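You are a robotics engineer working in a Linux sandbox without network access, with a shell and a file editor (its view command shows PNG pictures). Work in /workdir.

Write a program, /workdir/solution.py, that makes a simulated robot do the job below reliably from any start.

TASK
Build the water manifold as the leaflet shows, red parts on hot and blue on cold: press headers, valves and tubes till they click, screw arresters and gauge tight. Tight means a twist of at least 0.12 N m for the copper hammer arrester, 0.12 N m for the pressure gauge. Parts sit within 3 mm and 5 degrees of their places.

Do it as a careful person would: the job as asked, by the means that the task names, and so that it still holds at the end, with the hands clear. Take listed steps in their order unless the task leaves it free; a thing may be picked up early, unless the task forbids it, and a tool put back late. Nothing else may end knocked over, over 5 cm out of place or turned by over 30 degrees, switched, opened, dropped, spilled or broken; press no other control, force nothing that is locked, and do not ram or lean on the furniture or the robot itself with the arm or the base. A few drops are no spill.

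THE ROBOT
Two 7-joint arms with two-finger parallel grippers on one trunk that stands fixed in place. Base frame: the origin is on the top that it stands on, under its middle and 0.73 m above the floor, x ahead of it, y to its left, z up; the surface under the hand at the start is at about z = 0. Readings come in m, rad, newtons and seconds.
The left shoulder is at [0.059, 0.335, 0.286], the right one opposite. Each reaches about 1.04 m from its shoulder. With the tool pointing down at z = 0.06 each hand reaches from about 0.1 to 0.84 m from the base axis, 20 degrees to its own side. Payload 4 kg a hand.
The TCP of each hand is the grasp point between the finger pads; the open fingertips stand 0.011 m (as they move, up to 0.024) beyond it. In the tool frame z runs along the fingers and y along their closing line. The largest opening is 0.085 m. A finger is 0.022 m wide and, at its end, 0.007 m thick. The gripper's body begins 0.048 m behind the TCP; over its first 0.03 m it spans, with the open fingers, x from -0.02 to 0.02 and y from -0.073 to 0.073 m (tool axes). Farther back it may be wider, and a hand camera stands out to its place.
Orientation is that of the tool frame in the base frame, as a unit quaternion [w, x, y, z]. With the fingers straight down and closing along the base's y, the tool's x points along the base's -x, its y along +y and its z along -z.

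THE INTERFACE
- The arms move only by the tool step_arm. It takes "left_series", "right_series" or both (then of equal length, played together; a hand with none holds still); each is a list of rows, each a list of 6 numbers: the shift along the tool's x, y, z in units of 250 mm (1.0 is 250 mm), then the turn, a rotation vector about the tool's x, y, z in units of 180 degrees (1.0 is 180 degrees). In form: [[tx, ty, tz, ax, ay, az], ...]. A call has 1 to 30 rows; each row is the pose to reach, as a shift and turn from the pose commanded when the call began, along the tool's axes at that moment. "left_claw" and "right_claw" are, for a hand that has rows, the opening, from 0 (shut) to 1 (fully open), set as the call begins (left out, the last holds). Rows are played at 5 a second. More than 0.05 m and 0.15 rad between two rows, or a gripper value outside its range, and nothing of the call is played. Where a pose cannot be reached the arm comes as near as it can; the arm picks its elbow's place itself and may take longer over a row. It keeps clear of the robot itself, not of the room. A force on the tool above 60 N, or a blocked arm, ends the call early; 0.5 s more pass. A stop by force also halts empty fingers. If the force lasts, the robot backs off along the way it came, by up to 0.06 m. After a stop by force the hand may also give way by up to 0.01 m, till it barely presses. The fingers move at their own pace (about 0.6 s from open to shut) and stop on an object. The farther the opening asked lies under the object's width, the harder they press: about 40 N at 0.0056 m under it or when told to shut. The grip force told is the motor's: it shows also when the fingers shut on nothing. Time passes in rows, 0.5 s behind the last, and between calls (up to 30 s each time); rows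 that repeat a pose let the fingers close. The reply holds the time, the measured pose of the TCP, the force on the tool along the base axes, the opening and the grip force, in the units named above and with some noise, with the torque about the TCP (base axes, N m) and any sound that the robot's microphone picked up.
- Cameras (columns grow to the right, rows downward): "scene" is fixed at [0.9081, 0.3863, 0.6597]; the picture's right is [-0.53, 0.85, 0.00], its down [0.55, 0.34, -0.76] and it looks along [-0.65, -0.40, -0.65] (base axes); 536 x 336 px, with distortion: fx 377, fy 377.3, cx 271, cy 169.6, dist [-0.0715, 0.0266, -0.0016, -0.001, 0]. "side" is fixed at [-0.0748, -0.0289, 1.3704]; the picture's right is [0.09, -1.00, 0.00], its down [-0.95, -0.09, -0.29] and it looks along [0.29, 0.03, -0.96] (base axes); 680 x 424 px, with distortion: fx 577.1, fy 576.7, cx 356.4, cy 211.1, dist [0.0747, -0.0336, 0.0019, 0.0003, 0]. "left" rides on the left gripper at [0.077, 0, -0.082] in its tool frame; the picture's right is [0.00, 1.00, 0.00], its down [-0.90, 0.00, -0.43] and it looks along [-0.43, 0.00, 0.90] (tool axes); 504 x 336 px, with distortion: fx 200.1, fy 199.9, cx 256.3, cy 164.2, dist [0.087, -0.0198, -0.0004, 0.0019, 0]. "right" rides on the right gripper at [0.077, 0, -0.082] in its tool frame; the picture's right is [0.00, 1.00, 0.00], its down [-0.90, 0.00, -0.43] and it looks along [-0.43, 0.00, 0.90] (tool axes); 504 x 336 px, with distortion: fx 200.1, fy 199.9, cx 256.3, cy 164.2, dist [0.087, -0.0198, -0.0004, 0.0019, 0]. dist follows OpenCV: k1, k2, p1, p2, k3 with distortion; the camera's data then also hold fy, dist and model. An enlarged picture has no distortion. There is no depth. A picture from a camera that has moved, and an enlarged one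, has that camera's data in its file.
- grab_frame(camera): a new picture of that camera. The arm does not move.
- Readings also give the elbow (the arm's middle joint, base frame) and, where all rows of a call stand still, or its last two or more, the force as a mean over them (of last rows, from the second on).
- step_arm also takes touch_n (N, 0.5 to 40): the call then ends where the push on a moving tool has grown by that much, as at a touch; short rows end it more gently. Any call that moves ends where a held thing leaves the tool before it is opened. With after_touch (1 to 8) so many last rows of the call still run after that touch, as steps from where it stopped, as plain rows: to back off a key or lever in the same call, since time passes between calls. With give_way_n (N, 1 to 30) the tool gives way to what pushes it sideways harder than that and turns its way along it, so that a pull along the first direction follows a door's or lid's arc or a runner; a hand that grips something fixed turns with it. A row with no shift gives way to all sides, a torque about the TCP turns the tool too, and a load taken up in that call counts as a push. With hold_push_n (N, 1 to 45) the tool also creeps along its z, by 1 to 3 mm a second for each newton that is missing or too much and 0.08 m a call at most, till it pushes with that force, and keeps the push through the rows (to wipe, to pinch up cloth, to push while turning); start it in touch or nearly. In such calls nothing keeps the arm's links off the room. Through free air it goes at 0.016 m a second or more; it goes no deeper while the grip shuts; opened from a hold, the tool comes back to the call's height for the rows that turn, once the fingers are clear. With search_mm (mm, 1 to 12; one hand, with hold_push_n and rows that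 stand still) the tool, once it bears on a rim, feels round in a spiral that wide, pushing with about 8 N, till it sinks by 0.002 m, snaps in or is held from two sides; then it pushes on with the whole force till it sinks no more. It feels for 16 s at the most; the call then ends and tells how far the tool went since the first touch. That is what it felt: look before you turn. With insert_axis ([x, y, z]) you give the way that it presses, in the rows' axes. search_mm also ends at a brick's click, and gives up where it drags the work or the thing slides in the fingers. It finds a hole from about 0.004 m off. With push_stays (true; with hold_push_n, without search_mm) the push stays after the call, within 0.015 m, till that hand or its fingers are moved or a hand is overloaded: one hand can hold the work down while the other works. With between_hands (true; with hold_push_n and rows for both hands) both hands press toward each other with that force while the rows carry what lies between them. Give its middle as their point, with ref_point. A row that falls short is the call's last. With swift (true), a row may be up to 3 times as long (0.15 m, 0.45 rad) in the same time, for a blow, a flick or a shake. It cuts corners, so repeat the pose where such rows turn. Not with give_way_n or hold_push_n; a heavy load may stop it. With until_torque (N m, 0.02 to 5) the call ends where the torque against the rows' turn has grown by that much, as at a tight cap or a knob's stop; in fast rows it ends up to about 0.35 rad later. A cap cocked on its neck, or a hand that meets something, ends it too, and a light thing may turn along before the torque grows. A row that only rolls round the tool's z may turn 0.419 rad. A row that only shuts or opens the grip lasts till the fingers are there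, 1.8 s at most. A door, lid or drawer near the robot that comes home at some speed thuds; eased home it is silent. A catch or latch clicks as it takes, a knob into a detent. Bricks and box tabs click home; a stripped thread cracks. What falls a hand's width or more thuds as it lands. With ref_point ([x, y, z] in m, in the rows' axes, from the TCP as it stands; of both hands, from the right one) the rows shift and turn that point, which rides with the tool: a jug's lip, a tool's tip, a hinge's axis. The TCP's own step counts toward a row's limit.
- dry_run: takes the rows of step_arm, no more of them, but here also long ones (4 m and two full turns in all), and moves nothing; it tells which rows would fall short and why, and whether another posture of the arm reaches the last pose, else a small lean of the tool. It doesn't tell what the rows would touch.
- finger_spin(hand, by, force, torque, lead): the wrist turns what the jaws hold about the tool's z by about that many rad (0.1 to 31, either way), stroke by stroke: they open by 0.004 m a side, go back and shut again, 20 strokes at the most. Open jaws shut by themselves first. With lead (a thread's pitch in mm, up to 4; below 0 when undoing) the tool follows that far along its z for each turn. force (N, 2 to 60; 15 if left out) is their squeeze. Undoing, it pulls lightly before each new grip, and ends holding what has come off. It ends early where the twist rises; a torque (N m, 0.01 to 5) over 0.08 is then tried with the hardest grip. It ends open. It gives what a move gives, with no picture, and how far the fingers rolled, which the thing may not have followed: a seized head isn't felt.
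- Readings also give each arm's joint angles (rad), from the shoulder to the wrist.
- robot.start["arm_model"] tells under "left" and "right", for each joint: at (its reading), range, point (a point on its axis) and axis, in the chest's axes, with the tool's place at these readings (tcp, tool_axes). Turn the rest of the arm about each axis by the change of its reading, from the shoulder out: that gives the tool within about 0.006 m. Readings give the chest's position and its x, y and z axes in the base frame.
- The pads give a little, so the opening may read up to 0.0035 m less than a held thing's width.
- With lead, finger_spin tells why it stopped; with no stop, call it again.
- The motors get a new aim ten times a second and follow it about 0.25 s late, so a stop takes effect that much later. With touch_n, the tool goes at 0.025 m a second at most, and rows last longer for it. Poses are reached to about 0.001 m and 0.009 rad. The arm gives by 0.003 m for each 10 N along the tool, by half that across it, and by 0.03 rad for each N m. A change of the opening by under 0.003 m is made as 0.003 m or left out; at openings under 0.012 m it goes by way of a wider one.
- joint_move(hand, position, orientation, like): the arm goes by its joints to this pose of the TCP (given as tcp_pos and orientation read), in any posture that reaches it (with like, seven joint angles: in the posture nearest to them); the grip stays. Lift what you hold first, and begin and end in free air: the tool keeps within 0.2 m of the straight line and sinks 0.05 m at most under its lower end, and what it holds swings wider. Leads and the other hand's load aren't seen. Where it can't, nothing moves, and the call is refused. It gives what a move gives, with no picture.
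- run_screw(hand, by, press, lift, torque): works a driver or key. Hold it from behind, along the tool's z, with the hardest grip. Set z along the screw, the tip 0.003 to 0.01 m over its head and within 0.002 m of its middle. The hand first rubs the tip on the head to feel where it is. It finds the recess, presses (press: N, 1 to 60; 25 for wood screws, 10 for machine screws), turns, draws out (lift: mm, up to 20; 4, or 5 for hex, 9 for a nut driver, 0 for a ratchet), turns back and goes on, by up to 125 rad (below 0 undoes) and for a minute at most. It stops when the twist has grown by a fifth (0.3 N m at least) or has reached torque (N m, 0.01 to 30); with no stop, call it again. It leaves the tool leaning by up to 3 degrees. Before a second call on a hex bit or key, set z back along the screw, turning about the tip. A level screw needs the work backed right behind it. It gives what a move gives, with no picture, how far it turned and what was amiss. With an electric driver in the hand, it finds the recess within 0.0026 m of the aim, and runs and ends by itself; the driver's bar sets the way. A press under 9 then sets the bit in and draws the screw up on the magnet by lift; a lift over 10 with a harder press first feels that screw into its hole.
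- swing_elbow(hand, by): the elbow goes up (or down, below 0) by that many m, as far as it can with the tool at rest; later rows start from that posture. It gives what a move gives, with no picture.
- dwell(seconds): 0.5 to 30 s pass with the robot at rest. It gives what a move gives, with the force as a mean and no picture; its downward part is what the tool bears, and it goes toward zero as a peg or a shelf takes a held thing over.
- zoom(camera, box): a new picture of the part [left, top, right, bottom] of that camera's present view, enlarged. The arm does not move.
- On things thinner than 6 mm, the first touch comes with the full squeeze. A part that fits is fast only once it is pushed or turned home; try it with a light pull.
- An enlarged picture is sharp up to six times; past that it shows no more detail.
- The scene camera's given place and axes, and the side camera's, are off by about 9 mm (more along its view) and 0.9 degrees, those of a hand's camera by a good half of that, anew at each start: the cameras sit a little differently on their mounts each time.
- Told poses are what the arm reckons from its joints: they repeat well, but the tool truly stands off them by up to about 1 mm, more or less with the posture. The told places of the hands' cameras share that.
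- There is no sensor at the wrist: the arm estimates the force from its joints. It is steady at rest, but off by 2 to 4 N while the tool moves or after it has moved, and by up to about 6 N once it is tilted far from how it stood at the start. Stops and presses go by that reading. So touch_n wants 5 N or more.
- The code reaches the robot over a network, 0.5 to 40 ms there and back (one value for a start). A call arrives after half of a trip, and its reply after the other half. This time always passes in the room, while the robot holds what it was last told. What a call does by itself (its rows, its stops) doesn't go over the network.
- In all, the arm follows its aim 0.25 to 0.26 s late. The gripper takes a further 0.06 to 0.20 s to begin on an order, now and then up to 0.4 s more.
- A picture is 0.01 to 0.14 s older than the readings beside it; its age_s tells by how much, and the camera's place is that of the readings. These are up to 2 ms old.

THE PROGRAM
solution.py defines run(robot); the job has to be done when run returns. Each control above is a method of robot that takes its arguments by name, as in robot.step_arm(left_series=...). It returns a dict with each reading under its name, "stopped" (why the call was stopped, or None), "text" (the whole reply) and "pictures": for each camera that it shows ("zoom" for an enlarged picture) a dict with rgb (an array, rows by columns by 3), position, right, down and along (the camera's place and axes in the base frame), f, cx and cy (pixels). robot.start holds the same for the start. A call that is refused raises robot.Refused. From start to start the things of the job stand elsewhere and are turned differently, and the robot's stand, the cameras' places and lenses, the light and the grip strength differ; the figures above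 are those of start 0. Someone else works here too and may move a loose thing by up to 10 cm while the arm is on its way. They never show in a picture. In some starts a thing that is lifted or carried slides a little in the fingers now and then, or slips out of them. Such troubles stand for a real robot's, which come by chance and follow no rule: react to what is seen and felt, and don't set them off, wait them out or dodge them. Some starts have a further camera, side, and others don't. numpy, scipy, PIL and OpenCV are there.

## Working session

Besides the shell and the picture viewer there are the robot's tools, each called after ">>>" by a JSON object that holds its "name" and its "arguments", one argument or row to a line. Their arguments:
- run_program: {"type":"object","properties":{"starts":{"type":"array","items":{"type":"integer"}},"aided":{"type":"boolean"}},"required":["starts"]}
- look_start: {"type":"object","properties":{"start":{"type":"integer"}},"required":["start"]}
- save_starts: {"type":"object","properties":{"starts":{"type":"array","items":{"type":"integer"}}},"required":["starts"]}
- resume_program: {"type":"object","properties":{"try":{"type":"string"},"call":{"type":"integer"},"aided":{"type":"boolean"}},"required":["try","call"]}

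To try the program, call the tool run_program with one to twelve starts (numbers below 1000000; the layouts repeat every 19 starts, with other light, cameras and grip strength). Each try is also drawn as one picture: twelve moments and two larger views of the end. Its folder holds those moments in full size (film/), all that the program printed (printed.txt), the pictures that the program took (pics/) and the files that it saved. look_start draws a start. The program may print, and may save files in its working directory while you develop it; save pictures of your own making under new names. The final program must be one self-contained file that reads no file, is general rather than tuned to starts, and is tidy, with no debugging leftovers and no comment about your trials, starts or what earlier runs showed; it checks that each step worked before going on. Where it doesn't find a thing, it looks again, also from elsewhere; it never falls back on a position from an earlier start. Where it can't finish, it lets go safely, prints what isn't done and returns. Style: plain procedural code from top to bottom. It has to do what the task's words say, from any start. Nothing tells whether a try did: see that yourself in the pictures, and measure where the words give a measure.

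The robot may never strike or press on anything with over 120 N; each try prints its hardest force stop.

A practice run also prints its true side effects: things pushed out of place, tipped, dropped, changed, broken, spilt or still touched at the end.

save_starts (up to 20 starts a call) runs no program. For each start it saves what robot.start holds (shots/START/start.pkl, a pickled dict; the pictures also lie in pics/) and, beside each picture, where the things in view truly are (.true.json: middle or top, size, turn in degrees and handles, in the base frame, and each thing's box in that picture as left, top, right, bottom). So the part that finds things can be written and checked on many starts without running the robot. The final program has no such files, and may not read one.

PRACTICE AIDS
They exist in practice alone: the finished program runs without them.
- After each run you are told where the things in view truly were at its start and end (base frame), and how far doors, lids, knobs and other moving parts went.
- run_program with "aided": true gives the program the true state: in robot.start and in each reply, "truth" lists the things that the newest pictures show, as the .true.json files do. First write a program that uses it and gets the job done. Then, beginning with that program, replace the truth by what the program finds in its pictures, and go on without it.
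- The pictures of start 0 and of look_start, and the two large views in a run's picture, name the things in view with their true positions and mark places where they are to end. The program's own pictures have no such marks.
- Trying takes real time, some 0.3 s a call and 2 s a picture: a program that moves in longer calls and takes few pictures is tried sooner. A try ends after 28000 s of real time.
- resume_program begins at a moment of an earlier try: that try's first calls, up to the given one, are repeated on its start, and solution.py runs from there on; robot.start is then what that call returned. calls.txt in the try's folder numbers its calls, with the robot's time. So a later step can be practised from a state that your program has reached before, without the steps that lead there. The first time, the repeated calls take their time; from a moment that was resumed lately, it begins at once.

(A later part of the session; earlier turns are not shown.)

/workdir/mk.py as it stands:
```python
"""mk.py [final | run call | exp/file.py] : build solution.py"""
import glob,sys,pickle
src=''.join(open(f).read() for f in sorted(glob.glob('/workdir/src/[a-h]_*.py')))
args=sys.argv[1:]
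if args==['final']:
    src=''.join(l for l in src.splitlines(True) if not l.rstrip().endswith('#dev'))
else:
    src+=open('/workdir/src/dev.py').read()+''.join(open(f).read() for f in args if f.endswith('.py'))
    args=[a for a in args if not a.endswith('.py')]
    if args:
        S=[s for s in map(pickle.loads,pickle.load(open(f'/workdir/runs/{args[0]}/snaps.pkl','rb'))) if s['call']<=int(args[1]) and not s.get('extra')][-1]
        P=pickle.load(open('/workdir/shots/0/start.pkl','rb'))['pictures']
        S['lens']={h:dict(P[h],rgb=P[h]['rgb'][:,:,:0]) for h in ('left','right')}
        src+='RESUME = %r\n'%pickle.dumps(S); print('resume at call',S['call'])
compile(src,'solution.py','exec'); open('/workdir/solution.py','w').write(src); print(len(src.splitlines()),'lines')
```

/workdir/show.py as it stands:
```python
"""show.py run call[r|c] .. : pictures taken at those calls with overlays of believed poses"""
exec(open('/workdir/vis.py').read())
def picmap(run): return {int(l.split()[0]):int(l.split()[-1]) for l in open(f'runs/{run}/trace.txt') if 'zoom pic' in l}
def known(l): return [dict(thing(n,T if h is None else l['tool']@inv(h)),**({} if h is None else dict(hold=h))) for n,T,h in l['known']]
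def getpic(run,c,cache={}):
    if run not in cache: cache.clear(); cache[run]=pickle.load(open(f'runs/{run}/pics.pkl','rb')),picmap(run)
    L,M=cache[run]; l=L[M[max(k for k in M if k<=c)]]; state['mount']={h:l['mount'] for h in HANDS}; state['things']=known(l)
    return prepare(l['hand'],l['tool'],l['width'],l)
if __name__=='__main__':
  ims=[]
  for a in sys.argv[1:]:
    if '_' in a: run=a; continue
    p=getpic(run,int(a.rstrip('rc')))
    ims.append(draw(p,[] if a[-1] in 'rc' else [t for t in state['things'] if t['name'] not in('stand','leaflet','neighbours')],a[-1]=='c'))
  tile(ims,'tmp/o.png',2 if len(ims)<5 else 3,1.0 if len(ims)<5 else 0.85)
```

```bash
cd /workdir && cat src/g_plan.py
```

```text
# ---------------------------------------------------------------- choosing a grasp

SCREWED = ("gauge", "arrester")
# Grasps from above: the point between the pads (mm), the width, the headings of the tool (degrees), and a cost.
TOP_GRASPS = {
    "header": [((0, y, z), 30, (90, 270), abs(y) / 40 + (z - 24) / 8) for y in (0, -12, 12, -25, 25) for z in (24, 30)],
    "valve": [((0, 0, 44), 25.4, (0, 180), 1.5), ((6.25, 0, 32), 37.9, (90, 270), 0)],
    "arrester": [((0, 0, 85), 26.9, range(0, 360, 30), 0)],
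    "gauge": [((0, 0, 38), 48, range(0, 360, 15), 0)],
    "tube": [((0, 0, z), 16, range(0, 360, 30), (z - 58) / 20) for z in (58, 75)],
}
# Grasps across a lying part: the point between the pads, the width, the line that they have to close along, and a cost.
SIDE_GRASPS = {
    "valve": [((6.25, 0, z), 37.9, X, abs(z - 30) / 12) for z in (30, 20, 40)] + [((0, 0, z), 25.4, Y, 1.5) for z in (14, 46)]
             + [((0, 0, z), 25.4, None, 3) for z in (-1, 61)],
    "arrester": [((0, 0, z), 26.9, None, abs(z - 58) / 25) for z in (58, 70, 45, 84, 30)] + [((0, 0, 5), 23, None, 4)],
    "tube": [((0, 0, z), 16, None, abs(z - 50) / 25) for z in (50, 65, 35, 80, 12)],
    "gauge": [((0, 0, 38), 48, None, 0), ((0, 0, 7), 23, None, 2)],
}
NO_PLAN = dict(cost=np.inf)


def upright(part):
    return part["pose"][2, 2] > 0.98


def upside_down(part):
    return part["pose"][2, 2] < -0.98


def perched(part):
    return part.get("perched", False)


def pinch(frame, width, depth):
    """The tool pointing down the frame's z, with the frame's origin that deep between the fingers."""
    return frame @ DOWN @ shift(z=depth - fingertip(width))


def lying_frame(part):
    """Axes along a lying part, level across it, and upward."""
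    axis = part["pose"][:3, 2]
    across = np.cross(Z, axis) / norm(np.cross(Z, axis))
    frame = np.eye(4)
    frame[:3, :3] = np.c_[axis, across, np.cross(axis, across)]
    return frame


def top_grasps(part, pose):
    return [(pinch(pose @ shift(*np.multiply(point, MM)) @ turn(Z * heading * DEG) @ turn(Y * lean * DEG), width * MM, 0.01),
             width * MM, cost + abs(lean) / 5)
            for point, width, headings, cost in TOP_GRASPS[part["kind"]] for heading in headings for lean in (0, -8, 8, -16, 16)]


def side_grasps(part):
    """Grasps across a part that lies or leans. A header is taken by a stub, or by the hexagon under it."""
    kind, pose, ways = part["kind"], part["pose"], []
    frame, floor = lying_frame(part), corners(part)[:, 2].min()
    places = SIDE_GRASPS.get(kind) or [((0, y, 49), 18.5, Y, abs(y) / 30) for y in PORTS[part["name"].split()[0]][-3:-1]]
    for (place, width, line, cost), tilt, roll in itertools.product(places, range(-90, 91, 10), (0, -12, 12, -22, 22, -35, 35)):
        point, axes = apply(pose, np.array([place]) * MM)[0], frame @ turn(X * roll * DEG) @ turn(Y * tilt * DEG)
        askew = line is not None and abs(axes[:3, 1] @ pose[:3, :3] @ line) < 0.935
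        if axes[2, 2] < 0.45 or askew or kind == "header" and (tilt < 0 or roll):
            continue
        depth = min((point[2] - floor - 0.0022 - np.abs(axes[2, :2]) @ [0.011, width * MM / 2 + 0.011]) / axes[2, 2], 0.008)
        for less, heading in itertools.product((0, 0.005) if perched(part) else (0,), (0, np.pi)):
            if depth - less > (0.0012 if roll or less else -0.003):
                ways.append((pinch(shift(*point) @ axes @ turn(Z * heading), width * MM, depth - less), width * MM, cost + abs(roll) / 8 + 200 * less))
    if kind == "valve":
        centre = shift(*pose[:3, 3] + 0.03 * pose[:3, 2]) @ frame
        ways += [(pinch(centre @ turn(X * roll * DEG) @ turn(Z * heading * DEG), 0.06, depth), 0.06, 1 + (depth < 0))
                 for heading in (90, 270) for roll in (0, -15, 15, -30, 30) for depth in (0.005, -0.004)]
    return ways


def grasps(part):
    """Ways to take a part as it rests: the tool's pose, the width and a cost."""
    kind, pose = part["kind"], part["pose"]
    if upright(part):
        return top_grasps(part, pose)
    if not upside_down(part):
        return side_grasps(part)
    point, width = SIDE_GRASPS[kind][0][:2]
    centre = pose @ shift(*np.multiply(point, MM)) @ DOWN
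    ways = [(pinch(centre @ turn(Z * heading * DEG) @ turn(Y * lean * DEG), width * MM, depth), width * MM, 0)
            for heading in range(90, 450, 180 if kind == "valve" else 30) for lean in (-55, -40, 40, 55) for depth in (0.006, -0.004)]
    return ways + (top_grasps(part, pose @ END_OVER_END[kind]) if kind in END_OVER_END else [])


def pose_costs(hand, poses, width, things):
    """For each tool pose: what it costs to come down to it, the posture there, and how wide the fingers may open."""
    costs, joints, openings = np.full(len(poses), np.inf), np.zeros((len(poses), 7)), np.zeros(len(poses))
    shut = clearance(place_balls(poses, gripper_balls(width)), things)
    some = np.flatnonzero(shut > 0.0012)
    if len(some):
        options, cost = postures(hand, np.r_[poses[some], shift(z=0.05) @ poses[some]])
        cost = (cost[:len(some)] + cost[len(some):]) / 2
        reached = np.isfinite(cost).any(1)
        some, options, cost = some[reached], options[:len(some)][reached], cost[reached]
    if len(some):
        best = np.argsort(cost, axis=1)[:, :4]
        options, cost = np.take_along_axis(options, best[..., None], 1), np.take_along_axis(cost, best, 1)
        cost[clearance(forward(hand, options)[1][..., [0, 1, 4, 5, 6], :], things) < 0.005] = np.inf
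        gaps = np.minimum(shut[some], [clearance(place_balls(poses[some], gripper_balls(width + extra)), things) for extra in (0.014, 0.007)])
        gaps = np.minimum(gaps, clearance(place_balls(shift(z=0.04) @ poses[some], gripper_balls(width + 0.007)), things))
        tight = np.where(gaps > 0.0012, np.maximum(0.006 - gaps, 0) ** 2 / 0.002 ** 2, np.inf) + [[0], [1.2]]
        costs[some], joints[some] = cost.min(1) + tight.min(0), options[np.arange(len(some)), cost.argmin(1)]
        openings[some] = width + np.where(tight.argmin(0), 0.007, 0.014)
    return costs, joints, openings


def by_width(ways):
    for width in sorted({way[1] for way in ways}):
        yield width, [np.array(column) for column in zip(*[way for way in ways if way[1] == width])]


def ease(part, things):
    """The cost of the easiest grasp of a part among these things."""
    return min((costs + pose_costs(hand, poses, width, things)[0]).min() for width, (poses, _, costs) in by_width(grasps(part)) for hand in HANDS)


def plan(part, goals, goal_costs, steepest):
    """The best hand, grasp and goal for moving a part, with the tool no further than so steep from upright at the goal."""
    things, best = others(part), NO_PLAN
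    goals, goal_costs = goals[np.isfinite(goal_costs)], goal_costs[np.isfinite(goal_costs)]
    ways = [(pose, width, cost, inv(part["pose"]) @ pose) for pose, width, cost in grasps(part)]
    ways = [way for way in ways if len(goals) and (goals[0] @ way[3])[2, 2] < -np.cos(steepest)]
    for hand, (width, (poses, _, costs, holds)) in itertools.product(HANDS, by_width(ways)):
        pick_costs, pick_joints, openings = pose_costs(hand, poses, width, things)
        costs = costs + pick_costs + (2 + poses[:, 2, 2] + (goals[0] @ holds)[:, 2, 2]) ** 2 + 0.7 * (hand != state.get("hand", hand))
        costs += [4 * sum(hand == h and np.abs(hold - old).max() < 0.02 for h, old in part.get("tried", [])) for hold in holds]
        for k in np.argsort(costs)[:12]:
            if costs[k] + goal_costs.min() < best["cost"]:
                place_costs, joints, releases = pose_costs(hand, goals @ holds[k], width, things)
                total = costs[k] + goal_costs + place_costs + 0.2 * np.abs(joints - pick_joints[k]).max(1)
                if total.min() < best["cost"]:
                    best = dict(cost=total.min(), hand=hand, hold=holds[k], grasp=poses[k], width=width, opening=openings[k],
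                                goal=goals[total.argmin()], release=releases[total.argmin()], aim="table")
    return best


def plan_mounting(part, target):
    goals = target @ yaws(12 if part["kind"] in ROUND else 1)
    return dict(plan(part, goals, np.zeros(len(goals)), (3 if part["kind"] in SCREWED else 20) * DEG), aim="place")


def free_places(part, rest, target):
    """Poses on free spots of the table that a hand can also reach the part's place on the board from, and their costs."""
    things, spots = others(part), table_spots(0.03)
    ring = np.concatenate([yaws(12)[:, :3, 0] * radius for radius in (0.015, 0.035, 0.06)]) + 0.012 * Z
    spots = spots[clearance(as_balls(spots[:, None] + ring), things) > 0.004]
    spots = spots[on_table(spots, 0.08)]
    costs = []
    for hand in HANDS:
        down = postures(hand, np.array([shift(*spot + 0.08 * Z) @ DOWN @ turn(Z * np.pi) for spot in spots]))[1].min(1)
        leaning = [pinch(target @ shift(z=0.06) @ turn(Z * a * DEG) @ turn(Y * 10 * DEG), 0.03, 0) for a in range(0, 360, 45)]
        costs.append(down + postures(hand, np.array(leaning))[1].min())
    room = clearance(as_balls(spots[:, None] + 0.16 * Z, 0.15), things)
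    costs = np.min(costs, axis=0) + 3 * norm(spots - target[:3, 3], axis=1) + 3 * norm(spots - middle(part), axis=1) - 20 * np.minimum(room, 0)
    poses, pose_cost = [np.zeros((0, 4, 4))], []
    while len(poses) < 8 and np.isfinite(costs).any():
        spot = spots[costs.argmin()]
        poses.append(shift(*spot) @ yaws(18) @ rest)
        pose_cost += [costs.min()] * 18
        costs = np.where(norm(spots - spot, axis=1) < 0.085, np.inf, costs)
    poses = np.concatenate(poses)
    return poses, np.where(room_at(part, shift(z=0.01) @ poses) > 0.012, pose_cost, np.inf)


def room_at(part, poses):
    return clearance(place_balls(poses, as_balls(part["shape"]["skin"])), others(part))


def plan_standing(part, target):
    return plan(part, *free_places(part, np.eye(4), target), 72 * DEG)


def all_rests(part):
    return [rest @ flip for rest in rests(part["name"]) for flip in (np.eye(4), END_OVER_END.get(part["kind"])) if flip is not None]


def as_it_rests(part):
    """The rest that is nearest to a part's pose; if none is near, the part is only laid level and left to roll."""
    rest = max(all_rests(part), key=lambda pose: pose[2, :3] @ part["pose"][2, :3])
    return rest if rest[2, :3] @ part["pose"][2, :3] > 0.85 else resting(part["name"], rotvec(inv(lying_frame(part)) @ part["pose"]))


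def plan_lying(part, target, rest):
    """Lay a part where a hand that leans toward its top can take it to stand it up."""
    goals, costs = free_places(part, rest, target)
    holds = [(cost, inv(rest) @ pose, width) for pose, width, cost in grasps(dict(part, pose=rest))]
    holds = sorted([way for way in holds if -0.8 < way[1][2, 2] < -0.45], key=lambda way: way[0])[:6]
    later = [pose_costs(hand, goals @ hold, width, others(part))[0] for hand in HANDS for _, hold, width in holds]
    return plan(part, goals, costs + np.min(later, axis=0), 60 * DEG) if later else NO_PLAN


def plan_shifting(part, target):
    return plan_lying(part, target, as_it_rests(part))


def plan_laying(part, target):
    options = [plan_lying(part, target, rest) for rest in all_rests(part) if abs(rest[2, 2]) < 0.7]
    return min(options, key=lambda option: option["cost"])


def plan_fetching(part, target):
    return plan(part, *free_places(part, as_it_rests(part), target), 50 * DEG)


def plan_pushing(part, _):
    """Push a lying part along or across its length with the shut fingers, to where there is room to take it."""
    things, best = others(part), NO_PLAN
    leans = np.array([turn(X * a * DEG) @ turn(Y * b * DEG) @ turn(Z * c * DEG) @ DOWN
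                      for a in (0, -20, 20, -35, 35) for b in (0, -20, 20, -35, 35) for c in range(0, 360, 90)])
    fingers = apply(leans, gripper_balls(0)[:FINGER_POINTS, :3])
    for frame, distance in itertools.product(lying_frame(part) @ turn(Y * np.arcsin(part["pose"][2, 2])) @ yaws(4), (0.018, 0.035, 0.06, 0.1, 0.16, 0.23)):
        way = frame[:3, 0] * distance
        if room_at(part, np.array([shift(*way * k / 4) @ part["pose"] for k in np.arange(0.25, 4.1, 0.25)])).min() < -0.002 or not on_table(middle(part)[None] + way, 0.05)[0]:
            continue
        rear = (corners(part) - middle(part)) @ frame[:3, 0]
        for height, hand in itertools.product((0.004, 0.0175), HANDS):
            lowest = fingers[..., 2].min(1)
            front = np.where(fingers[..., 2] < lowest[:, None] + 0.025 - height, fingers[..., 0], -1).max(1)
            starts = shift(*middle(part)[:2]) @ frame @ leans
            starts[:, :3, 3] += np.outer(rear.min() - 0.004 - front, frame[:3, 0]) + np.outer(height - lowest, Z)
            tips = apply(starts, np.array([[0, 0, fingertip(0)]]))[:, 0]
            starts[:, :3, 3] -= np.outer((tips - middle(part)) @ frame[:3, 1], frame[:3, 1])
            costs = 6 * (1 + starts[:, 2, 2]) + 20 * distance + 100 * height + pose_costs(hand, starts, 0, things + [part])[0]
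            for k in np.arange(distance, 0, -0.03) / distance:
                costs[costs < best["cost"]] += pose_costs(hand, shift(*k * way) @ starts[costs < best["cost"]], 0, things)[0] * 0.015 / distance
            if costs.min() < best["cost"]:
                later = ease(dict(part, pose=shift(*way) @ part["pose"]), things)
                if costs.min() + later < best["cost"]:
                    best = dict(cost=costs.min() + later, hand=hand, grasp=starts[costs.argmin()], way=way,
                                goal=shift(*way) @ part["pose"], aim="push")
    return best


def plan_move(part, target):
    """The next move for a part: onto its place, else upright onto a free spot, else to where it can be stood up."""
    if upright(part):
        planners = (plan_mounting, 0), (plan_standing, 7)
    elif upside_down(part):
        planners = (plan_laying, 0), (plan_fetching, 7)
    else:
        planners = (plan_standing, 0), (plan_shifting, 5), (plan_pushing, 8), (plan_fetching, 12)
    best, detours = NO_PLAN, part.setdefault("detours", [])
    for planner, extra in planners:
        extra *= 1 + 0.6 * detours.count(planner.__name__)
        if best["cost"] > extra + 4:
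            option = planner(part, target)
            best = min(best, dict(option, cost=option["cost"] + extra, by=planner.__name__), key=lambda choice: choice["cost"])
    detours.append(best.get("by"))
    return best
```

```bash
cd /workdir && cat src/h_job.py
```

```text
# ---------------------------------------------------------------- handling the parts

# Heights (m) of a part's foot over its place: where it meets the rim of what takes it, and where it bears before going home.
RIM = {"header": 0.0163, "gauge": 0.01, "arrester": 0.01, "valve": 0.017, "tube": 0.017}
BEARS = {"header": 0.0015, "gauge": 0.006, "arrester": 0.006, "valve": 0.0012, "tube": 0.0012}


def lower(hand, pose, beyond=0.0):
    """Go down gently to a pose, or a little beyond, till something is touched. Returns how high above the pose the tool ended."""
    height = np.inf
    while True:
        stopped = move(hand, shift(z=-beyond) @ pose, touch_n=8)["stopped"]
        before, height = height, tool(hand)[2, 3] - pose[2, 3]
        if not stopped or height < 0.002 or height > before - 0.0015:
            return height


def headroom(pose, width, part):
    """How far a hand at this pose has to rise to have its fingers well above the part."""
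    return corners(part)[:, 2].max() + 0.02 - apply(pose, gripper_balls(width)[:FINGER_POINTS, :3])[:, 2].min()


def lift_clear(hand, part):
    for _ in range(2):
        height = headroom(tool(hand), float(reading(hand, "gripper_width")), part)
        if height > 0.004:
            rise(hand, height, stride=0.012)


def measure(hand, part):
    """Correct a resting part's pose from a close picture. Returns whether it was there."""
    picture, before = take_of(hand, corners(part)), part["pose"]
    share = fit([part], [picture], ANYHOW / 4 if perched(part) else ON_TABLE, reaches=(6, 4, 2.5, 1.5, 1))[0]
    note_known([picture], others(part))
    score = likeness(part["name"], part["pose"][None], [picture])[0]
    log("measure", part["name"], share, score, pp(inv(before) @ part["pose"]), error(part))  #dev
    if share < 0.4 or score < 0.3:
        part["pose"] = before
    return part["pose"] is not before


def recognise(part, pictures, spots):
    """The best sighting of a lost part: back in the hole or on the seat where it last was, on the table, or lying anyhow."""
    name, found = part["name"], detect(part["name"], 1, pictures, spots[clearance(as_balls(spots[:, None] + 0.012 * Z), others(None)) > 0])
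    found += rate(name, [polish(name, home, pictures, [], ON_TABLE) for home in part.get("homes", [])], pictures, ON_TABLE)
    if max([item["rating"] for item in found] + [0]) < 0.6:
        found += detect(name, 1, pictures, spots, ANYHOW)
    log("sightings", [(round(item["rating"], 2), perched(item), error(item)) for item in found])  #dev
    return max([item for item in found if item["rating"] > 0.33], key=lambda item: item["rating"] * (1 - 0.15 * perched(item)), default=None)


def find_again(part):
    """Look for a part that isn't where it was: round its last place first, then all over the table."""
    part["lost"] = True
    point, pictures, found = middle(part) * [1, 1, 0], [], None
    spots = apply(state["board"]["pose"], grid(*TABLE))
    for radius, offsets in ((0.16, 0.05 * yaws(3)[:, :3, 0]), (0.3, -0.13 * yaws(5)[:, :3, 0])):
        for offset in offsets if not found else ():
            hands = sorted(HANDS, key=lambda hand: hand != state.get("hand"))
            for hand in hands:
                if more := view(hand, point + offset, 0.3, [picture["tool"] for picture in pictures[-4::2]]):
                    pictures, state["hand"] = pictures + more, hand
                    break
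        found = found or pictures and recognise(part, pictures, spots[norm(spots - point, axis=1) < radius])
    for distance, places in SURVEY_VIEWS:
        if not found:
            pictures += look_round(distance, places)
            found = recognise(part, pictures, spots)
    if not found:
        raise Trouble(f"a {part['name']} was not found again")
    # Which end is which does not show, so a part is taken to have turned as little as it could.
    before, moved = part["pose"], (middle(found) - middle(part)) * [1, 1, 0]
    poses = [found["pose"] @ flip for flip in (np.eye(4), END_OVER_END.get(part["kind"])) if flip is not None]
    pose = max(poses, key=lambda p: p[2, 1] * before[2, 1] + p[:3, 2] @ (0.5 * before[:3, 2] + 0.2 * moved / (norm(moved) + MM)))
    part.update(pose=pose, perched=perched(found), lost=False)
    log("found again", part["name"], perched(part), pp(pose), error(part))  #dev


def approach(hand, part, move_):
    """Bring the fingers over the part, look, and lower them. Returns the grasp, or None if the move has to be planned anew."""
    planned, width = part["pose"], move_.get("width", 0)
    park(other_hand(hand))
    open_to(hand, move_.get("opening", 0))
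    lift = shift(z=headroom(move_["grasp"], width + 0.014, part))
    travel(hand, lift @ move_["grasp"], then=move_["grasp"])
    if not measure(hand, part):
        part["lost"] = True
        return None
    if part["kind"] in ROUND and abs(planned[2, 2]) > 0.98:
        part["pose"] = shift(*(part["pose"] - planned)[:3, 3]) @ planned
    grasp = part["pose"] @ inv(planned) @ move_["grasp"]
    if norm(rotvec(inv(grasp) @ move_["grasp"])) > 0.3 or not np.isfinite(pose_costs(hand, grasp[None], width, others(part))[0][0]):
        return None
    move(hand, lift @ grasp)
    if lower(hand, grasp) > 0.003:
        raise Trouble(f"the fingers met something beside a {part['name']}")
    return grasp


def grip(hand, part, grasp, move_):
    """Shut the fingers on the part and lift it."""
    width = open_to(hand, 0)
    log("grip", part["name"], width * 1000, error(part))  #dev
    if abs(width - move_["width"]) > 0.004:
        open_to(hand, max(width + 0.007, move_["opening"]))
        raise Trouble(f"the grip on a {part['name']} failed")
    off = (inv(grasp) @ tool(hand))[:3, 3]
    part.update(hold=move_["hold"] @ shift(off[0], 0, off[2]), width=width, homes=[part["pose"]] * upright(part), perched=False)
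    rise(hand, 0.035, stride=0.012)
    check_grip(hand, part)


def holds(hand, part):
    return "hold" in part and reading(hand, "gripper_width") > part["width"] - 0.006


def check_grip(hand, part):
    part["pose"] = tool(hand) @ inv(part["hold"])
    if not holds(hand, part):
        raise Trouble(f"a {part['name']} slipped out of the fingers")


def check_hold(hand, part, picture):
    """See whether the part still sits in the fingers as it was taken, has slid down in them or has turned."""
    expected, views = tool(hand) @ inv(part["hold"]), []
    for slide, sideways, tilt, doubt in ((0.01, 0.01, 0.01, 0), (6, 0.01, 0.01, 0.1), (5, 3, 6, 0.25)):
        part["pose"] = expected
        share = fit([part], [picture], np.r_[np.array([sideways, sideways, slide]) * MM, np.full(3, tilt * DEG)], reaches=(7, 4, 2.5, 1.5, 1))[0]
        views.append((share - doubt, part["pose"]))
    part["pose"] = max(views, key=lambda view_: view_[0])[1]
    part["hold"] = inv(part["pose"]) @ tool(hand)
    log("hold", np.round([v[0] for v in views], 2), pp(inv(expected) @ part["pose"]), error(part))  #dev


def let_go(hand, part, opening):
    """Open the fingers and lift them clear of the part."""
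    part["pose"] = tool(hand) @ inv(part.pop("hold"))
    open_to(hand, opening)
    lift_clear(hand, part)


def set_down(hand, part, goal, opening, leeway_=0.014):
    travel(hand, shift(z=0.025) @ goal @ part["hold"], part, then=goal @ part["hold"])
    check_grip(hand, part)
    height = lower(hand, goal @ part["hold"], beyond=0.008)
    log("set down", part["name"], height * 1000)  #dev
    check_grip(hand, part)
    if height > leeway_:
        state["things"].append(thing("unknown", shift(*goal[:2, 3])))
        rise(hand, 0.03)
        raise Trouble(f"the spot for a {part['name']} was not free")
    let_go(hand, part, opening)
    part["pose"] = goal


def put_away(hand, part, rest):
    """Set a held part down on a free spot, upright if its hold allows, else as it rested before."""
    for pose in (np.eye(4), rest):
        goals, costs = free_places(part, pose, part["pose"])
        place_costs, _, openings = pose_costs(hand, goals @ part["hold"], part["width"], others(part))
        if (pose @ part["hold"])[2, 2] < -0.3 and np.isfinite(costs + place_costs).any():
            best = (costs + place_costs).argmin()
            return set_down(hand, part, goals[best], openings[best], 0.03)
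    raise Trouble(f"there is no free spot for a {part['name']}")


def push_aside(hand, part, grasp, move_):
    way = move_["way"] / norm(move_["way"])
    line = np.array([shift(*way * k * MM) @ grasp for k in range(40)])
    slack = (clearance(place_balls(line, gripper_balls(0)), [part]) < 0).argmax() * MM
    move(hand, shift(*move_["way"] + slack * way) @ grasp, stride=0.005, touch_n=15)
    move(hand, shift(*-0.004 * way) @ aim(hand))
    lift_clear(hand, part)
    part["pose"] = move_["goal"]
    part["lost"] = perched(part) or not measure(hand, part)


def height_over(hand, part, goal):
    return (tool(hand) @ inv(part["hold"]))[2, 3] - goal[2, 3]


def press(hand, force, **options):
    """Push straight down with that force, then ease off."""
    step(hand, np.eye(4), rests=6, hold_push_n=force, insert_axis=(-tool(hand)[2, :3]).tolist(), **options)
    log("pressed", force, state["readings"].get("heard"), pp(tool(hand)), reading(hand, "contact_force"))  #dev
    rise(hand, max(reading(hand, "contact_force")[2] - 4, 0) / 2500)


def line_up(hand, part, goal, seat):
    """See a held tube's foot and the socket close under it in one picture. Returns the goal that brings the two together."""
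    picture = take_of(hand, goal[:3, 3] + [0, 0, 0.019] + 0.017 * np.r_[np.eye(3), -np.eye(3)])
    part["pose"] = tool(hand) @ inv(part["hold"])
    before = part["pose"], seat["pose"]
    shares = fit([part, seat], [picture], np.array([2, 2, 0.02, 0.3, 0.3, 0.3]) * MM, reaches=(3, 2, 1.2, 0.8))
    offset = ((seat["pose"] - before[1]) - (part["pose"] - before[0]))[:3, 3] * [1, 1, 0]
    log("line up", np.round(shares, 2), (part["pose"] - before[0])[:2, 3] * 1000, (seat["pose"] - before[1])[:2, 3] * 1000)  #dev
    part["pose"], seat["pose"] = before
    return shift(*offset) @ goal if min(shares) > 0.4 else goal


def insert(hand, part, goal, seat):
    """Bring the held part over its seat, line it up by sight and lower it in. Returns its goal as seen from there."""
    kind = part["kind"]
    for _ in range(3):
        travel(hand, shift(z=RIM[kind] + 0.022) @ goal @ part["hold"], part, then=goal @ part["hold"])
        check_grip(hand, part)
        picture = take_of(hand, np.r_[corners(part), goal[:3, 3] + 0.04 * np.r_[np.eye(3), -np.eye(3)]])
        check_hold(hand, part, picture)
        known = seat["pose"]
        share = fit([seat], [picture], np.array([1.5, 1.5, 0.02, 0.3, 0.3, 2]) * MM, reaches=(3, 2, 1.2, 1))[0]
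        log("seat", seat["name"], share, pp(inv(known) @ seat["pose"]), error(seat))  #dev
        if share < 0.3:
            seat["pose"] = known
        goal = seat["pose"] @ inv(known) @ goal
        move(hand, shift(z=RIM[kind] + 0.007) @ goal @ part["hold"])
        aimed = goal
        if kind == "tube":
            aimed = line_up(hand, part, goal, seat)
            move(hand, shift(z=RIM[kind] + 0.005) @ aimed @ part["hold"])
        lower(hand, shift(z=BEARS[kind]) @ aimed @ part["hold"], beyond=0.008)
        log("touch", part["name"], pp(inv(goal) @ tool(hand) @ inv(part["hold"])))  #dev
        if height_over(hand, part, goal) > BEARS[kind] + 0.0025:
            press(hand, 12, search_mm=4)
            log("searched", pp(inv(goal) @ tool(hand) @ inv(part["hold"])))  #dev
        check_grip(hand, part)
        if height_over(hand, part, goal) < BEARS[kind] + 0.0025:
            return goal
        rise(hand, 0.025, stride=0.01)
    raise Trouble(f"a {part['name']} would not go onto its seat")


def screw_tight(hand, part):
    """Turn the part till the twist is well over what is asked. Returns whether it came to that."""
    for _ in range(4):
        state["aim"].pop(hand, None)
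        reply = call("finger_spin", hand=hand, by=25, force=15, torque=0.2, lead=2)
        log("spin", reply["stopped"], reply.get("fingers rolled"), pp(tool(hand)))  #dev
        if reply["stopped"]:
            break
    return "torque asked" in str(reply["stopped"])


def press_with_fingertips(hand, part):
    """Press a part home from above with the shut fingers."""
    top = part["shape"]["corners"][:, 2].max() - 0.021 * (part["name"] == "red header")
    poses = np.array([pinch(part["pose"] @ shift(z=top) @ heading @ turn(Y * lean * DEG), 0, 0) for heading in yaws(12) for lean in (0, 8, 16)])
    costs = pose_costs(hand, poses, 0, others(part))[0] + 30 * (1 + poses[:, 2, 2]) - poses[:, :3, 0] @ tool(hand)[:3, 0]
    pose, clicks = poses[costs.argmin()], state["clicks"]
    open_to(hand, 0)
    travel(hand, shift(z=0.02) @ pose, then=pose)
    height = lower(hand, pose, beyond=0.005)
    log("fingertips", height * 1000)  #dev
    for force in (38, 45):
        if state["clicks"] == clicks and abs(height) < 0.005:
            press(hand, force)
    lift_clear(hand, part)


def straighten(hand, part, move_):
    """Turn a seated valve till its handle points as it should."""
    goal = part["pose"]
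    for _ in range(3):
        if not measure(hand, part):
            break
        angle = rotvec(goal @ inv(part["pose"]))[2]
        if abs(angle) < 2 * DEG:
            break
        grasp = part["pose"] @ move_["hold"]
        open_to(hand, move_["release"])
        move(hand, shift(z=headroom(grasp, move_["release"], part)) @ grasp)
        if lower(hand, grasp) < 0.003:
            open_to(hand, 0)
            change = twist(shift(*part["pose"][:3, 3]), [0, 0, 0, 0, 0, angle])
            move(hand, change @ aim(hand), until_torque=0.6)
            log("straighten", angle / DEG, state["readings"]["stopped"], reading(hand, "moment"))  #dev
            part["pose"] = change @ part["pose"]
            open_to(hand, move_["release"])
        lift_clear(hand, part)
    part["pose"] = goal


def fasten(hand, part, move_, seat):
    """Put the held part on its seat and press or screw it home."""
    clicks = state["clicks"]
    goal = insert(hand, part, move_["goal"], seat)
    if part["kind"] in SCREWED:
        part["loose"] = not screw_tight(hand, part)
    elif state["clicks"] == clicks:
        press(hand, 30)
    let_go(hand, part, move_["release"])
    part["pose"] = goal
    if part["kind"] not in SCREWED:
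        if state["clicks"] == clicks:
            press_with_fingertips(hand, part)
        part["loose"] = state["clicks"] == clicks
    if part["loose"] and part["kind"] in END_OVER_END:
        part["pose"] = goal @ END_OVER_END[part["kind"]]
    elif part["kind"] == "valve":
        straighten(hand, part, move_)
    log("fastened", part["name"], not part["loose"], error(part))  #dev


def carry_out(part, move_, seat):
    """Make one planned move with a part. If it goes wrong, leave the hand empty and clear."""
    log("move", part["name"], move_["aim"], move_["hand"], move_["cost"], pp(move_["grasp"]), "->", pp(move_["goal"]))  #dev
    hand = state["hand"] = move_["hand"]
    hold, rest = inv(part["pose"]) @ move_["grasp"], as_it_rests(part)
    try:
        grasp = approach(hand, part, move_)
        if grasp is None:
            return
        if move_["aim"] == "push":
            return push_aside(hand, part, grasp, move_)
        grip(hand, part, grasp, move_)
        if move_["aim"] == "table":
            set_down(hand, part, move_["goal"], move_["release"])
        else:
            part["homes"].append(shift(z=BEARS[part["kind"]]) @ move_["goal"])
            fasten(hand, part, move_, seat)
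    except Trouble as trouble:
        print("Trying again:", trouble)
        log("TROUBLE", trouble)  #dev
        if "hold" not in part or holds(hand, part):
            part.setdefault("tried", []).append((hand, hold))
        recover(hand, part, rest)


def recover(hand, part, rest):
    """After a move that went wrong: put the part down if it is still held, else note that it has to be looked for."""
    try:
        if holds(hand, part):
            put_away(hand, part, rest)
    except Trouble:
        if holds(hand, part):
            raise
    if "hold" in part:
        part.update(pose=tool(hand) @ inv(part.pop("hold")), lost=True)
    lift_clear(hand, part)


def mount(name, seat, place):
    """Mount one part of this name at a place given in its seat's frame. Returns the part."""
    for _ in range(25):
        snap()  #dev
        for part in state["things"]:
            if part.get("lost"):
                find_again(part)
        target = seat["pose"] @ place
        parts = [item for item in state["things"] if item.get("loose") and item["name"] == name]
        for part in sorted(parts, key=lambda item: norm(middle(item) - target[:3, 3]) - abs(item["pose"][2, 2])):
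            move_ = plan_move(part, target)
            if np.isfinite(move_["cost"]):
                break
        else:
            raise Trouble(f"no {name} can be taken")
        carry_out(part, move_, seat)
        if not part["loose"]:
            return part
    raise Trouble(f"a {name} could not be mounted")


def make_room(steps):
    """Fetch out the parts that the growing manifold would shut in."""
    planned = {"board": state["board"]}
    for label, name, seat, place in steps:
        planned[label] = thing(name, planned[seat]["pose"] @ place)
    fixed = [item for item in state["things"] if not item.get("loose") or item["kind"] == "tube"]
    for part in [item for item in state["things"] if item.get("loose") and item["kind"] in ("valve", "arrester")] * 3:
        ahead = list(itertools.takewhile(lambda item: item["kind"] != "tube", planned.values()))
        target = [item for item in ahead if item["name"] == part["name"]][-1]
        if not upright(part) and ease(part, fixed + ahead[:[item is target for item in ahead].index(True)]) > 8:
            move_ = plan_move(part, target["pose"])
            if np.isfinite(move_["cost"]):
                carry_out(part, move_, None)
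            if part.get("lost"):
                find_again(part)


# ---------------------------------------------------------------- the job

def leaflet_steps():
    """In order: what each step is called, its part, what that sits on, and its place there (valve handles to the front)."""
    def on_port(label, name, colour, index):
        return label, name, f"{colour} header", shift(0, PORTS[colour][index] * MM, 0.034) @ turn(Z * np.pi)

    rows = [(colour, k) for colour in ("blue", "red") for k in (1, 2, 3)]
    return ([(f"{colour} header", f"{colour} header", "board", shift(ROW_X[colour] * MM, 0, 0.018)) for colour in ("blue", "red")]
            + [on_port("gauge", "gauge", "blue", 0), on_port("cold arrester", "arrester", "blue", 1), on_port("hot arrester", "arrester", "red", 0)]
            + [on_port(f"{colour} valve {k}", f"{colour} valve", colour, k - 4) for colour, k in rows]
            + [(f"{colour} tube {k}", f"{colour} tube", f"{colour} valve {k}", shift(z=0.042)) for colour, k in rows])


def build():
    done = state["done"]
    if not done:
        survey()
        make_room(leaflet_steps())
    done["board"] = state["board"]
    for label, name, seat, place in leaflet_steps():
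        if label not in done:
            done[label] = mount(name, done[seat], place)
    for hand in HANDS:
        park(hand)


def run(robot):
    state.update(robot=robot, readings=dict(robot.start), aim={}, clicks=0, done={}, things=[thing("stand", np.eye(4))], mount={})
    restore()  #dev
    for hand in HANDS:
        if hand in state["mount"]: continue  #dev
        lens = robot.start["pictures"][hand]
        eye = shift(*lens["position"])
        eye[:3, :3] = Rotation.from_matrix(np.c_[lens["right"], lens["down"], lens["along"]]).as_matrix()
        state["mount"][hand] = inv(tool(hand)) @ eye
    try:
        build()
    except Trouble as trouble:
        print("Not done:", trouble)
    finally:  #dev
        dump()  #dev
```

```bash
cd /workdir && cat t8.py t9.py t4.py exp/drops.py errs.py | head -150; python mk.py
```

```text
"""offline survey on a run's first pictures"""
exec(open('/workdir/show.py').read().split("if __name__")[0])
VERBOSE='v' in sys.argv
for run in [a for a in sys.argv[1:] if '_' in a]:
    s=int(run.split('start')[1]); LOG.clear()
    L=pickle.load(open(f'runs/{run}/pics.pkl','rb')); M=picmap(run)
    end=[int(l.split()[0]) for l in open(f'runs/{run}/log.txt') if ' survey ' in l][0]
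    L=L[:max(v for k,v in M.items() if k<=end)+1]
    state['mount']={h:[l['mount'] for l in L if l['hand']==h][0] for h in HANDS}; state['things']=[thing('stand',np.eye(4))]
    P=[prepare(l['hand'],l['tool'],l['width'],l) for l in L]; first=[k for k,l in enumerate(L) if len(l['known'])>1][0]
    it=iter([P[k:k+2] for k in range(0,first,2)])
    view=lambda *a: next(it,[]); rounds=iter([P[first:],[]]); look_round=lambda *a: next(rounds)
    t0=time.time(); survey(); print(run,'%.0fs'%(time.time()-t0)); 
    print(' '.join('%s%s %s'%(l.split()[3][0],l.split()[4][0],l.split('(')[0].split()[-1][:4]) if 'found' in l else '\n'+l[:230]+'\n' for l in LOG))
"""t9.py run name firstcall lastcall : offline recognise + plan"""
exec(open('/workdir/show.py').read().split("if __name__")[0])
VERBOSE=True
run,c0,c1=sys.argv[1],int(sys.argv[2]),int(sys.argv[3])
P=[getpic(run,c) for c in picmap(run) if c0<=c<=c1]
S=[s for s in map(pickle.loads,pickle.load(open(f'runs/{run}/snaps.pkl','rb'))) if s['call']<=c0 and not s.get('extra')][-1]
unsnap(S); state['readings']=S['readings']
part=[t for t in state['things'] if t.get('lost')][0]
if 'rack' in sys.argv: part['homes']=[shift(0.2395,-0.2384,0.006)]
spots=apply(state['board']['pose'],grid(*TABLE)); point=middle(part)*[1,1,0]
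t0=time.time(); f=recognise(part,P,spots[norm(spots-point,axis=1)<0.16]); print('\n'.join(LOG),time.time()-t0)
if f:
    part.update(pose=f['pose'],perched=perched(f),lost=False)
    if 'plan' in sys.argv:
        for planner in (plan_standing,plan_shifting,plan_pushing,plan_fetching):
            t0=time.time(); m=planner(part,state['board']['pose']@shift(-0.043,0.03,0.052)); print(planner.__name__,m['cost'],m.get('hand'),m.get('width'),'grasp' in m and pp(m['grasp']),'%.0fs'%(time.time()-t0))
tile([draw(p,[f] if f else []) for p in P[:6]],'tmp/o.png',3,0.85)
exec(open('/workdir/vis.py').read())
exec(open('/workdir/tmp/world.py').read())
def code(m): return 'NONE' if m['cost']>100 else '%s%.0f%s'%(m['hand'][0].upper(),m['cost'],{'place':'','push':'P','table':'>' if m['goal'][2,2]>0.9 else '~'}[m['aim']])
def carry_out(part,m,seat):
    line.append(part['name'][0]+part['kind'][0]+code(m)); part['pose']=m['goal']; state['hand']=m['hand']; part['loose']=m['aim']!='place'
snap=lambda *a:0
if __name__=='__main__':
  for s in map(int,sys.argv[1:]):
    world(s); state.pop('hand',None); line=[]; t0=time.time(); done={'board':state['board']}
    make_room(leaflet_steps()); line.append('|')
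    for label,name,seat,place in leaflet_steps():
        try: done[label]=mount(name,done[seat],place)
        except Trouble as e:
            line.append('FAIL(%s)'%label*any(t.get('loose') and t['name']==name for t in state['things'])); done[label]=thing(name,done[seat]['pose']@place); state['things'].append(done[label])
    print(s,' '.join(line),'%.0fs'%(time.time()-t0),flush=True)

import random
DROP = dict(p=0.35, kinds=None, left=None, rnd=random.Random(5), yaw=0)
_call, _grip = call, grip
def grip(hand, part, grasp, move_):
    r = DROP['rnd']
    DROP['left'] = None
    if r.random() < (DROP['p'][part['kind']] if isinstance(DROP['p'], dict) else DROP['p']) and part.get('drops', 0) < 2:
        DROP['left'] = r.choice([0, 0, 1, 2, 2, 3, 3, 4, 5]); DROP['part'] = part
    _grip(hand, part, grasp, move_)
def call(control, **a):
    reply = _call(control, **a)
    part = DROP.get('part')
    if DROP['left'] is not None and 'hold' in part and control in ('step_arm', 'joint_move') and not any(k in a for k in ('hold_push_n', 'touch_n', 'left_claw', 'right_claw')):
        DROP['left'] -= 1
        if DROP['left'] < 0:
            DROP['left'] = None; hand = state['hand']; part['drops'] = part.get('drops', 0) + 1
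            log('DROP', part['name'], pp(tool(hand) @ inv(part['hold'])))
            _call('step_arm', **{hand + '_series': [[0] * 6] * 4, hand + '_claw': min(1, (part['width'] + 0.004) / 0.085)})
            reply = _call('step_arm', **{hand + '_series': [[0] * 6] * 4, hand + '_claw': 0})
            reply['stopped'] = 'the held thing left the tool'
    return reply
_run = run
def run(robot):
    DROP['rnd'].seed(int(robot.start['left_tcp_pos'][0] * 1e4))
    _run(robot)
"""errs.py run.. : close-up errors in tool axes, per hand"""
import sys,re,numpy as np
for run in sys.argv[1:]:
    T={}
    for l in open(f'runs/{run}/trace.txt'):
        m=re.match(r' *(\d+) +[\d.]+ \w+ ([lr]) .*?\(([-\d. ]+)\| ([-\d. ]+)\)',l)
        if m: T[int(m[1])]=(m[2],[float(x) for x in m[4].split()])
    out={'l':[],'r':[]}
    for l in open(f'runs/{run}/log.txt'):
        if ' survey ' in l: print(run,l[l.index(']')+1:l.index('{')])
        m=re.match(r' *(\d+) +[\d.]+ (measure|seat) (.*?) 0\..*E\[([-\d.]+) ([-\d.]+)',l)
        if m:
            h,e=T[max(k for k in T if k<=int(m[1]))]; a=np.radians(e[0]); x,y=float(m[4]),float(m[5])
            out[h].append('%s%s(%.1f,%.1f)'%(m[2][0],m[3].split()[-1][0],x*np.cos(a)+y*np.sin(a),x*np.sin(a)-y*np.cos(a)))
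    for h in out: print('  ',h,' '.join(out[h][:40:2]))
1730 lines
```

```bash
cd /workdir && (python t8.py 017_start0 017_start2 017_start4 > tmp/a.txt 2>&1 &  python t8.py 017_start6 017_start9 017_start12 > tmp/b.txt 2>&1; wait); cat tmp/a.txt tmp/b.txt | cut -c1-260
```

```text
017_start0 86s

   0    0.0 board 0.941 (292.0 24.0 0.0 | 0.2 0.0 0.0)
 rr 0.67 br 0.45 a0 0.63 a0 0.53 bh 0.41 rh 0.49 rv 0.61 rv 0.60 rv 0.53 bv 0.44 bv 0.44 bv 0.40 g0 0.45 
   0    0.0 survey [0.82 0.84 0.57 0.84 0.81 0.75 0.79 0.89 0.9  0.84 0.71 0.82 0.68 0.63] (284.3 26.1 0.0 | -0.3 -0.0 -0.0) ['(80.5 -1.4 -79.2 | 90.1 0.3 -25.2)', '(75.2 -5.7 -75.6 | 90.4 -0.1 -24.2)'] {'red rack': 0, 'blue rack'

017_start2 134s

   0    0.0 board 0.927 (281.0 25.0 0.0 | 1.4 0.0 0.0)
 rr 0.63 br 0.70 a0 0.65 bh 0.57 rh 0.66 rv 0.62 rv 0.59 rv 0.58 bv 0.66 bv 0.61 g0 0.56 
   0    0.0 survey [0.91 0.82 0.84 0.93 0.8  0.87 0.81 0.88 0.9  0.91 0.95 0.6 ] (285.6 26.8 -0.0 | 0.0 -0.0 -0.0) ['(72.9 3.2 -86.5 | 90.6 0.1 -25.5)', '(69.3 -1.2 -71.4 | 90.0 0.2 -26.3)'] {'red rack': 0, 'blue rack': 0, 'arrest
 
   0    0.0 survey [0.91 0.81 0.84 0.63 0.8  0.87 0.8  0.88 0.9  0.91 0.95 0.6 ] (285.7 26.8 -0.0 | -0.0 -0.0 -0.0) ['(73.0 3.3 -86.5 | 90.6 0.1 -25.5)', '(69.2 -1.2 -71.2 | 90.0 0.2 -26.3)'] {'red rack': 0, 'blue rack': 0, 'arres

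017_start4 67s

   0    0.0 board 0.927 (281.7 25.0 0.0 | 0.2 0.0 0.0)
 rr 0.66 br 0.72 a0 0.56 a0 0.56 bh 0.60 rh 0.54 rv 0.70 rv 0.66 rv 0.55 bv 0.69 bv 0.66 bv 0.64 g0 0.59 
   0    0.0 survey [0.94 0.84 0.83 0.87 0.87 0.85 0.87 0.91 0.92 0.84 0.9  0.85 0.8  0.66] (285.2 26.8 -0.0 | -0.1 -0.0 0.0) ['(74.7 3.2 -86.0 | 89.7 0.1 -25.5)', '(78.5 1.4 -87.4 | 89.7 0.4 -25.5)'] {'red rack': 0, 'blue rack': 0

017_start6 140s

   0    0.0 board 0.874 (288.0 78.0 0.0 | 1.4 0.0 0.0)
 rr 0.64 a0 0.67 a0 0.57 bh 0.60 rh 0.65 rv 0.67 rv 0.65 bv 0.69 bv 0.64 bv 0.58 g0 0.62 
   0    0.0 survey [0.88 0.81 0.94 0.88 0.87 0.91 0.94 0.91 0.94 0.87 0.87 0.61] (285.5 76.4 0.0 | -0.1 -0.0 -0.0) ['(74.1 4.4 -78.4 | 90.2 -0.5 -25.0)', '(75.3 2.5 -78.2 | 89.8 0.0 -26.0)'] {'red rack': 0, 'blue rack': 1, 'arrest
 rv 0.58 
   0    0.0 survey [0.88 0.8  0.94 0.88 0.86 0.91 0.95 0.91 0.94 0.87 0.88 0.61 0.91] (285.5 76.4 0.0 | -0.1 -0.0 -0.0) ['(74.1 4.4 -78.5 | 90.2 -0.5 -25.0)', '(75.3 2.5 -78.2 | 89.8 0.0 -26.0)'] {'red rack': 0, 'blue rack': 1, 'a

017_start9 73s

   0    0.0 board 0.920 (283.0 31.0 0.0 | 0.6 0.0 0.0)
 rr 0.68 br 0.64 a0 0.67 a0 0.64 bh 0.59 rh 0.60 rv 0.74 rv 0.69 rv 0.65 bv 0.59 bv 0.52 bv 0.52 g0 0.57 
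   0    0.0 survey [0.81 0.84 0.8  0.88 0.92 0.86 0.88 0.95 0.9  0.86 0.87 0.87 0.74 0.64] (284.8 26.8 -0.0 | -0.0 0.0 -0.0) ['(76.2 0.1 -88.1 | 89.8 -0.3 -25.8)', '(76.0 -0.3 -85.8 | 89.9 -0.1 -25.7)'] {'red rack': 0, 'blue rack'

017_start12 97s

   0    0.0 board 0.909 (290.4 229.6 0.0 | -0.9 0.0 0.0)
 rr 0.60 br 0.68 a0 0.65 a0 0.61 bh 0.60 rh 0.60 rv 0.66 rv 0.65 rv 0.57 bv 0.72 bv 0.63 g0 0.37 
   0    0.0 survey [0.89 0.78 0.83 0.9  0.97 0.88 0.9  0.91 0.9  0.9  0.95 0.9  0.54] (284.9 226.8 -0.0 | -0.0 0.0 -0.0) ['(77.0 -0.5 -75.6 | 89.7 0.0 -26.1)', '(83.9 1.2 -81.6 | 90.2 0.0 -25.9)'] {'red rack': 0, 'blue rack': 0, '
 bv 0.62 
   0    0.0 survey [0.89 0.79 0.81 0.9  0.97 0.87 0.9  0.91 0.9  0.9  0.95 0.91 0.56 0.9 ] (285.0 226.8 -0.0 | -0.0 -0.0 -0.0) ['(77.0 -0.4 -75.6 | 89.7 0.0 -26.1)', '(83.9 1.2 -81.6 | 90.2 0.0 -25.9)'] {'red rack': 0, 'blue rack'
```

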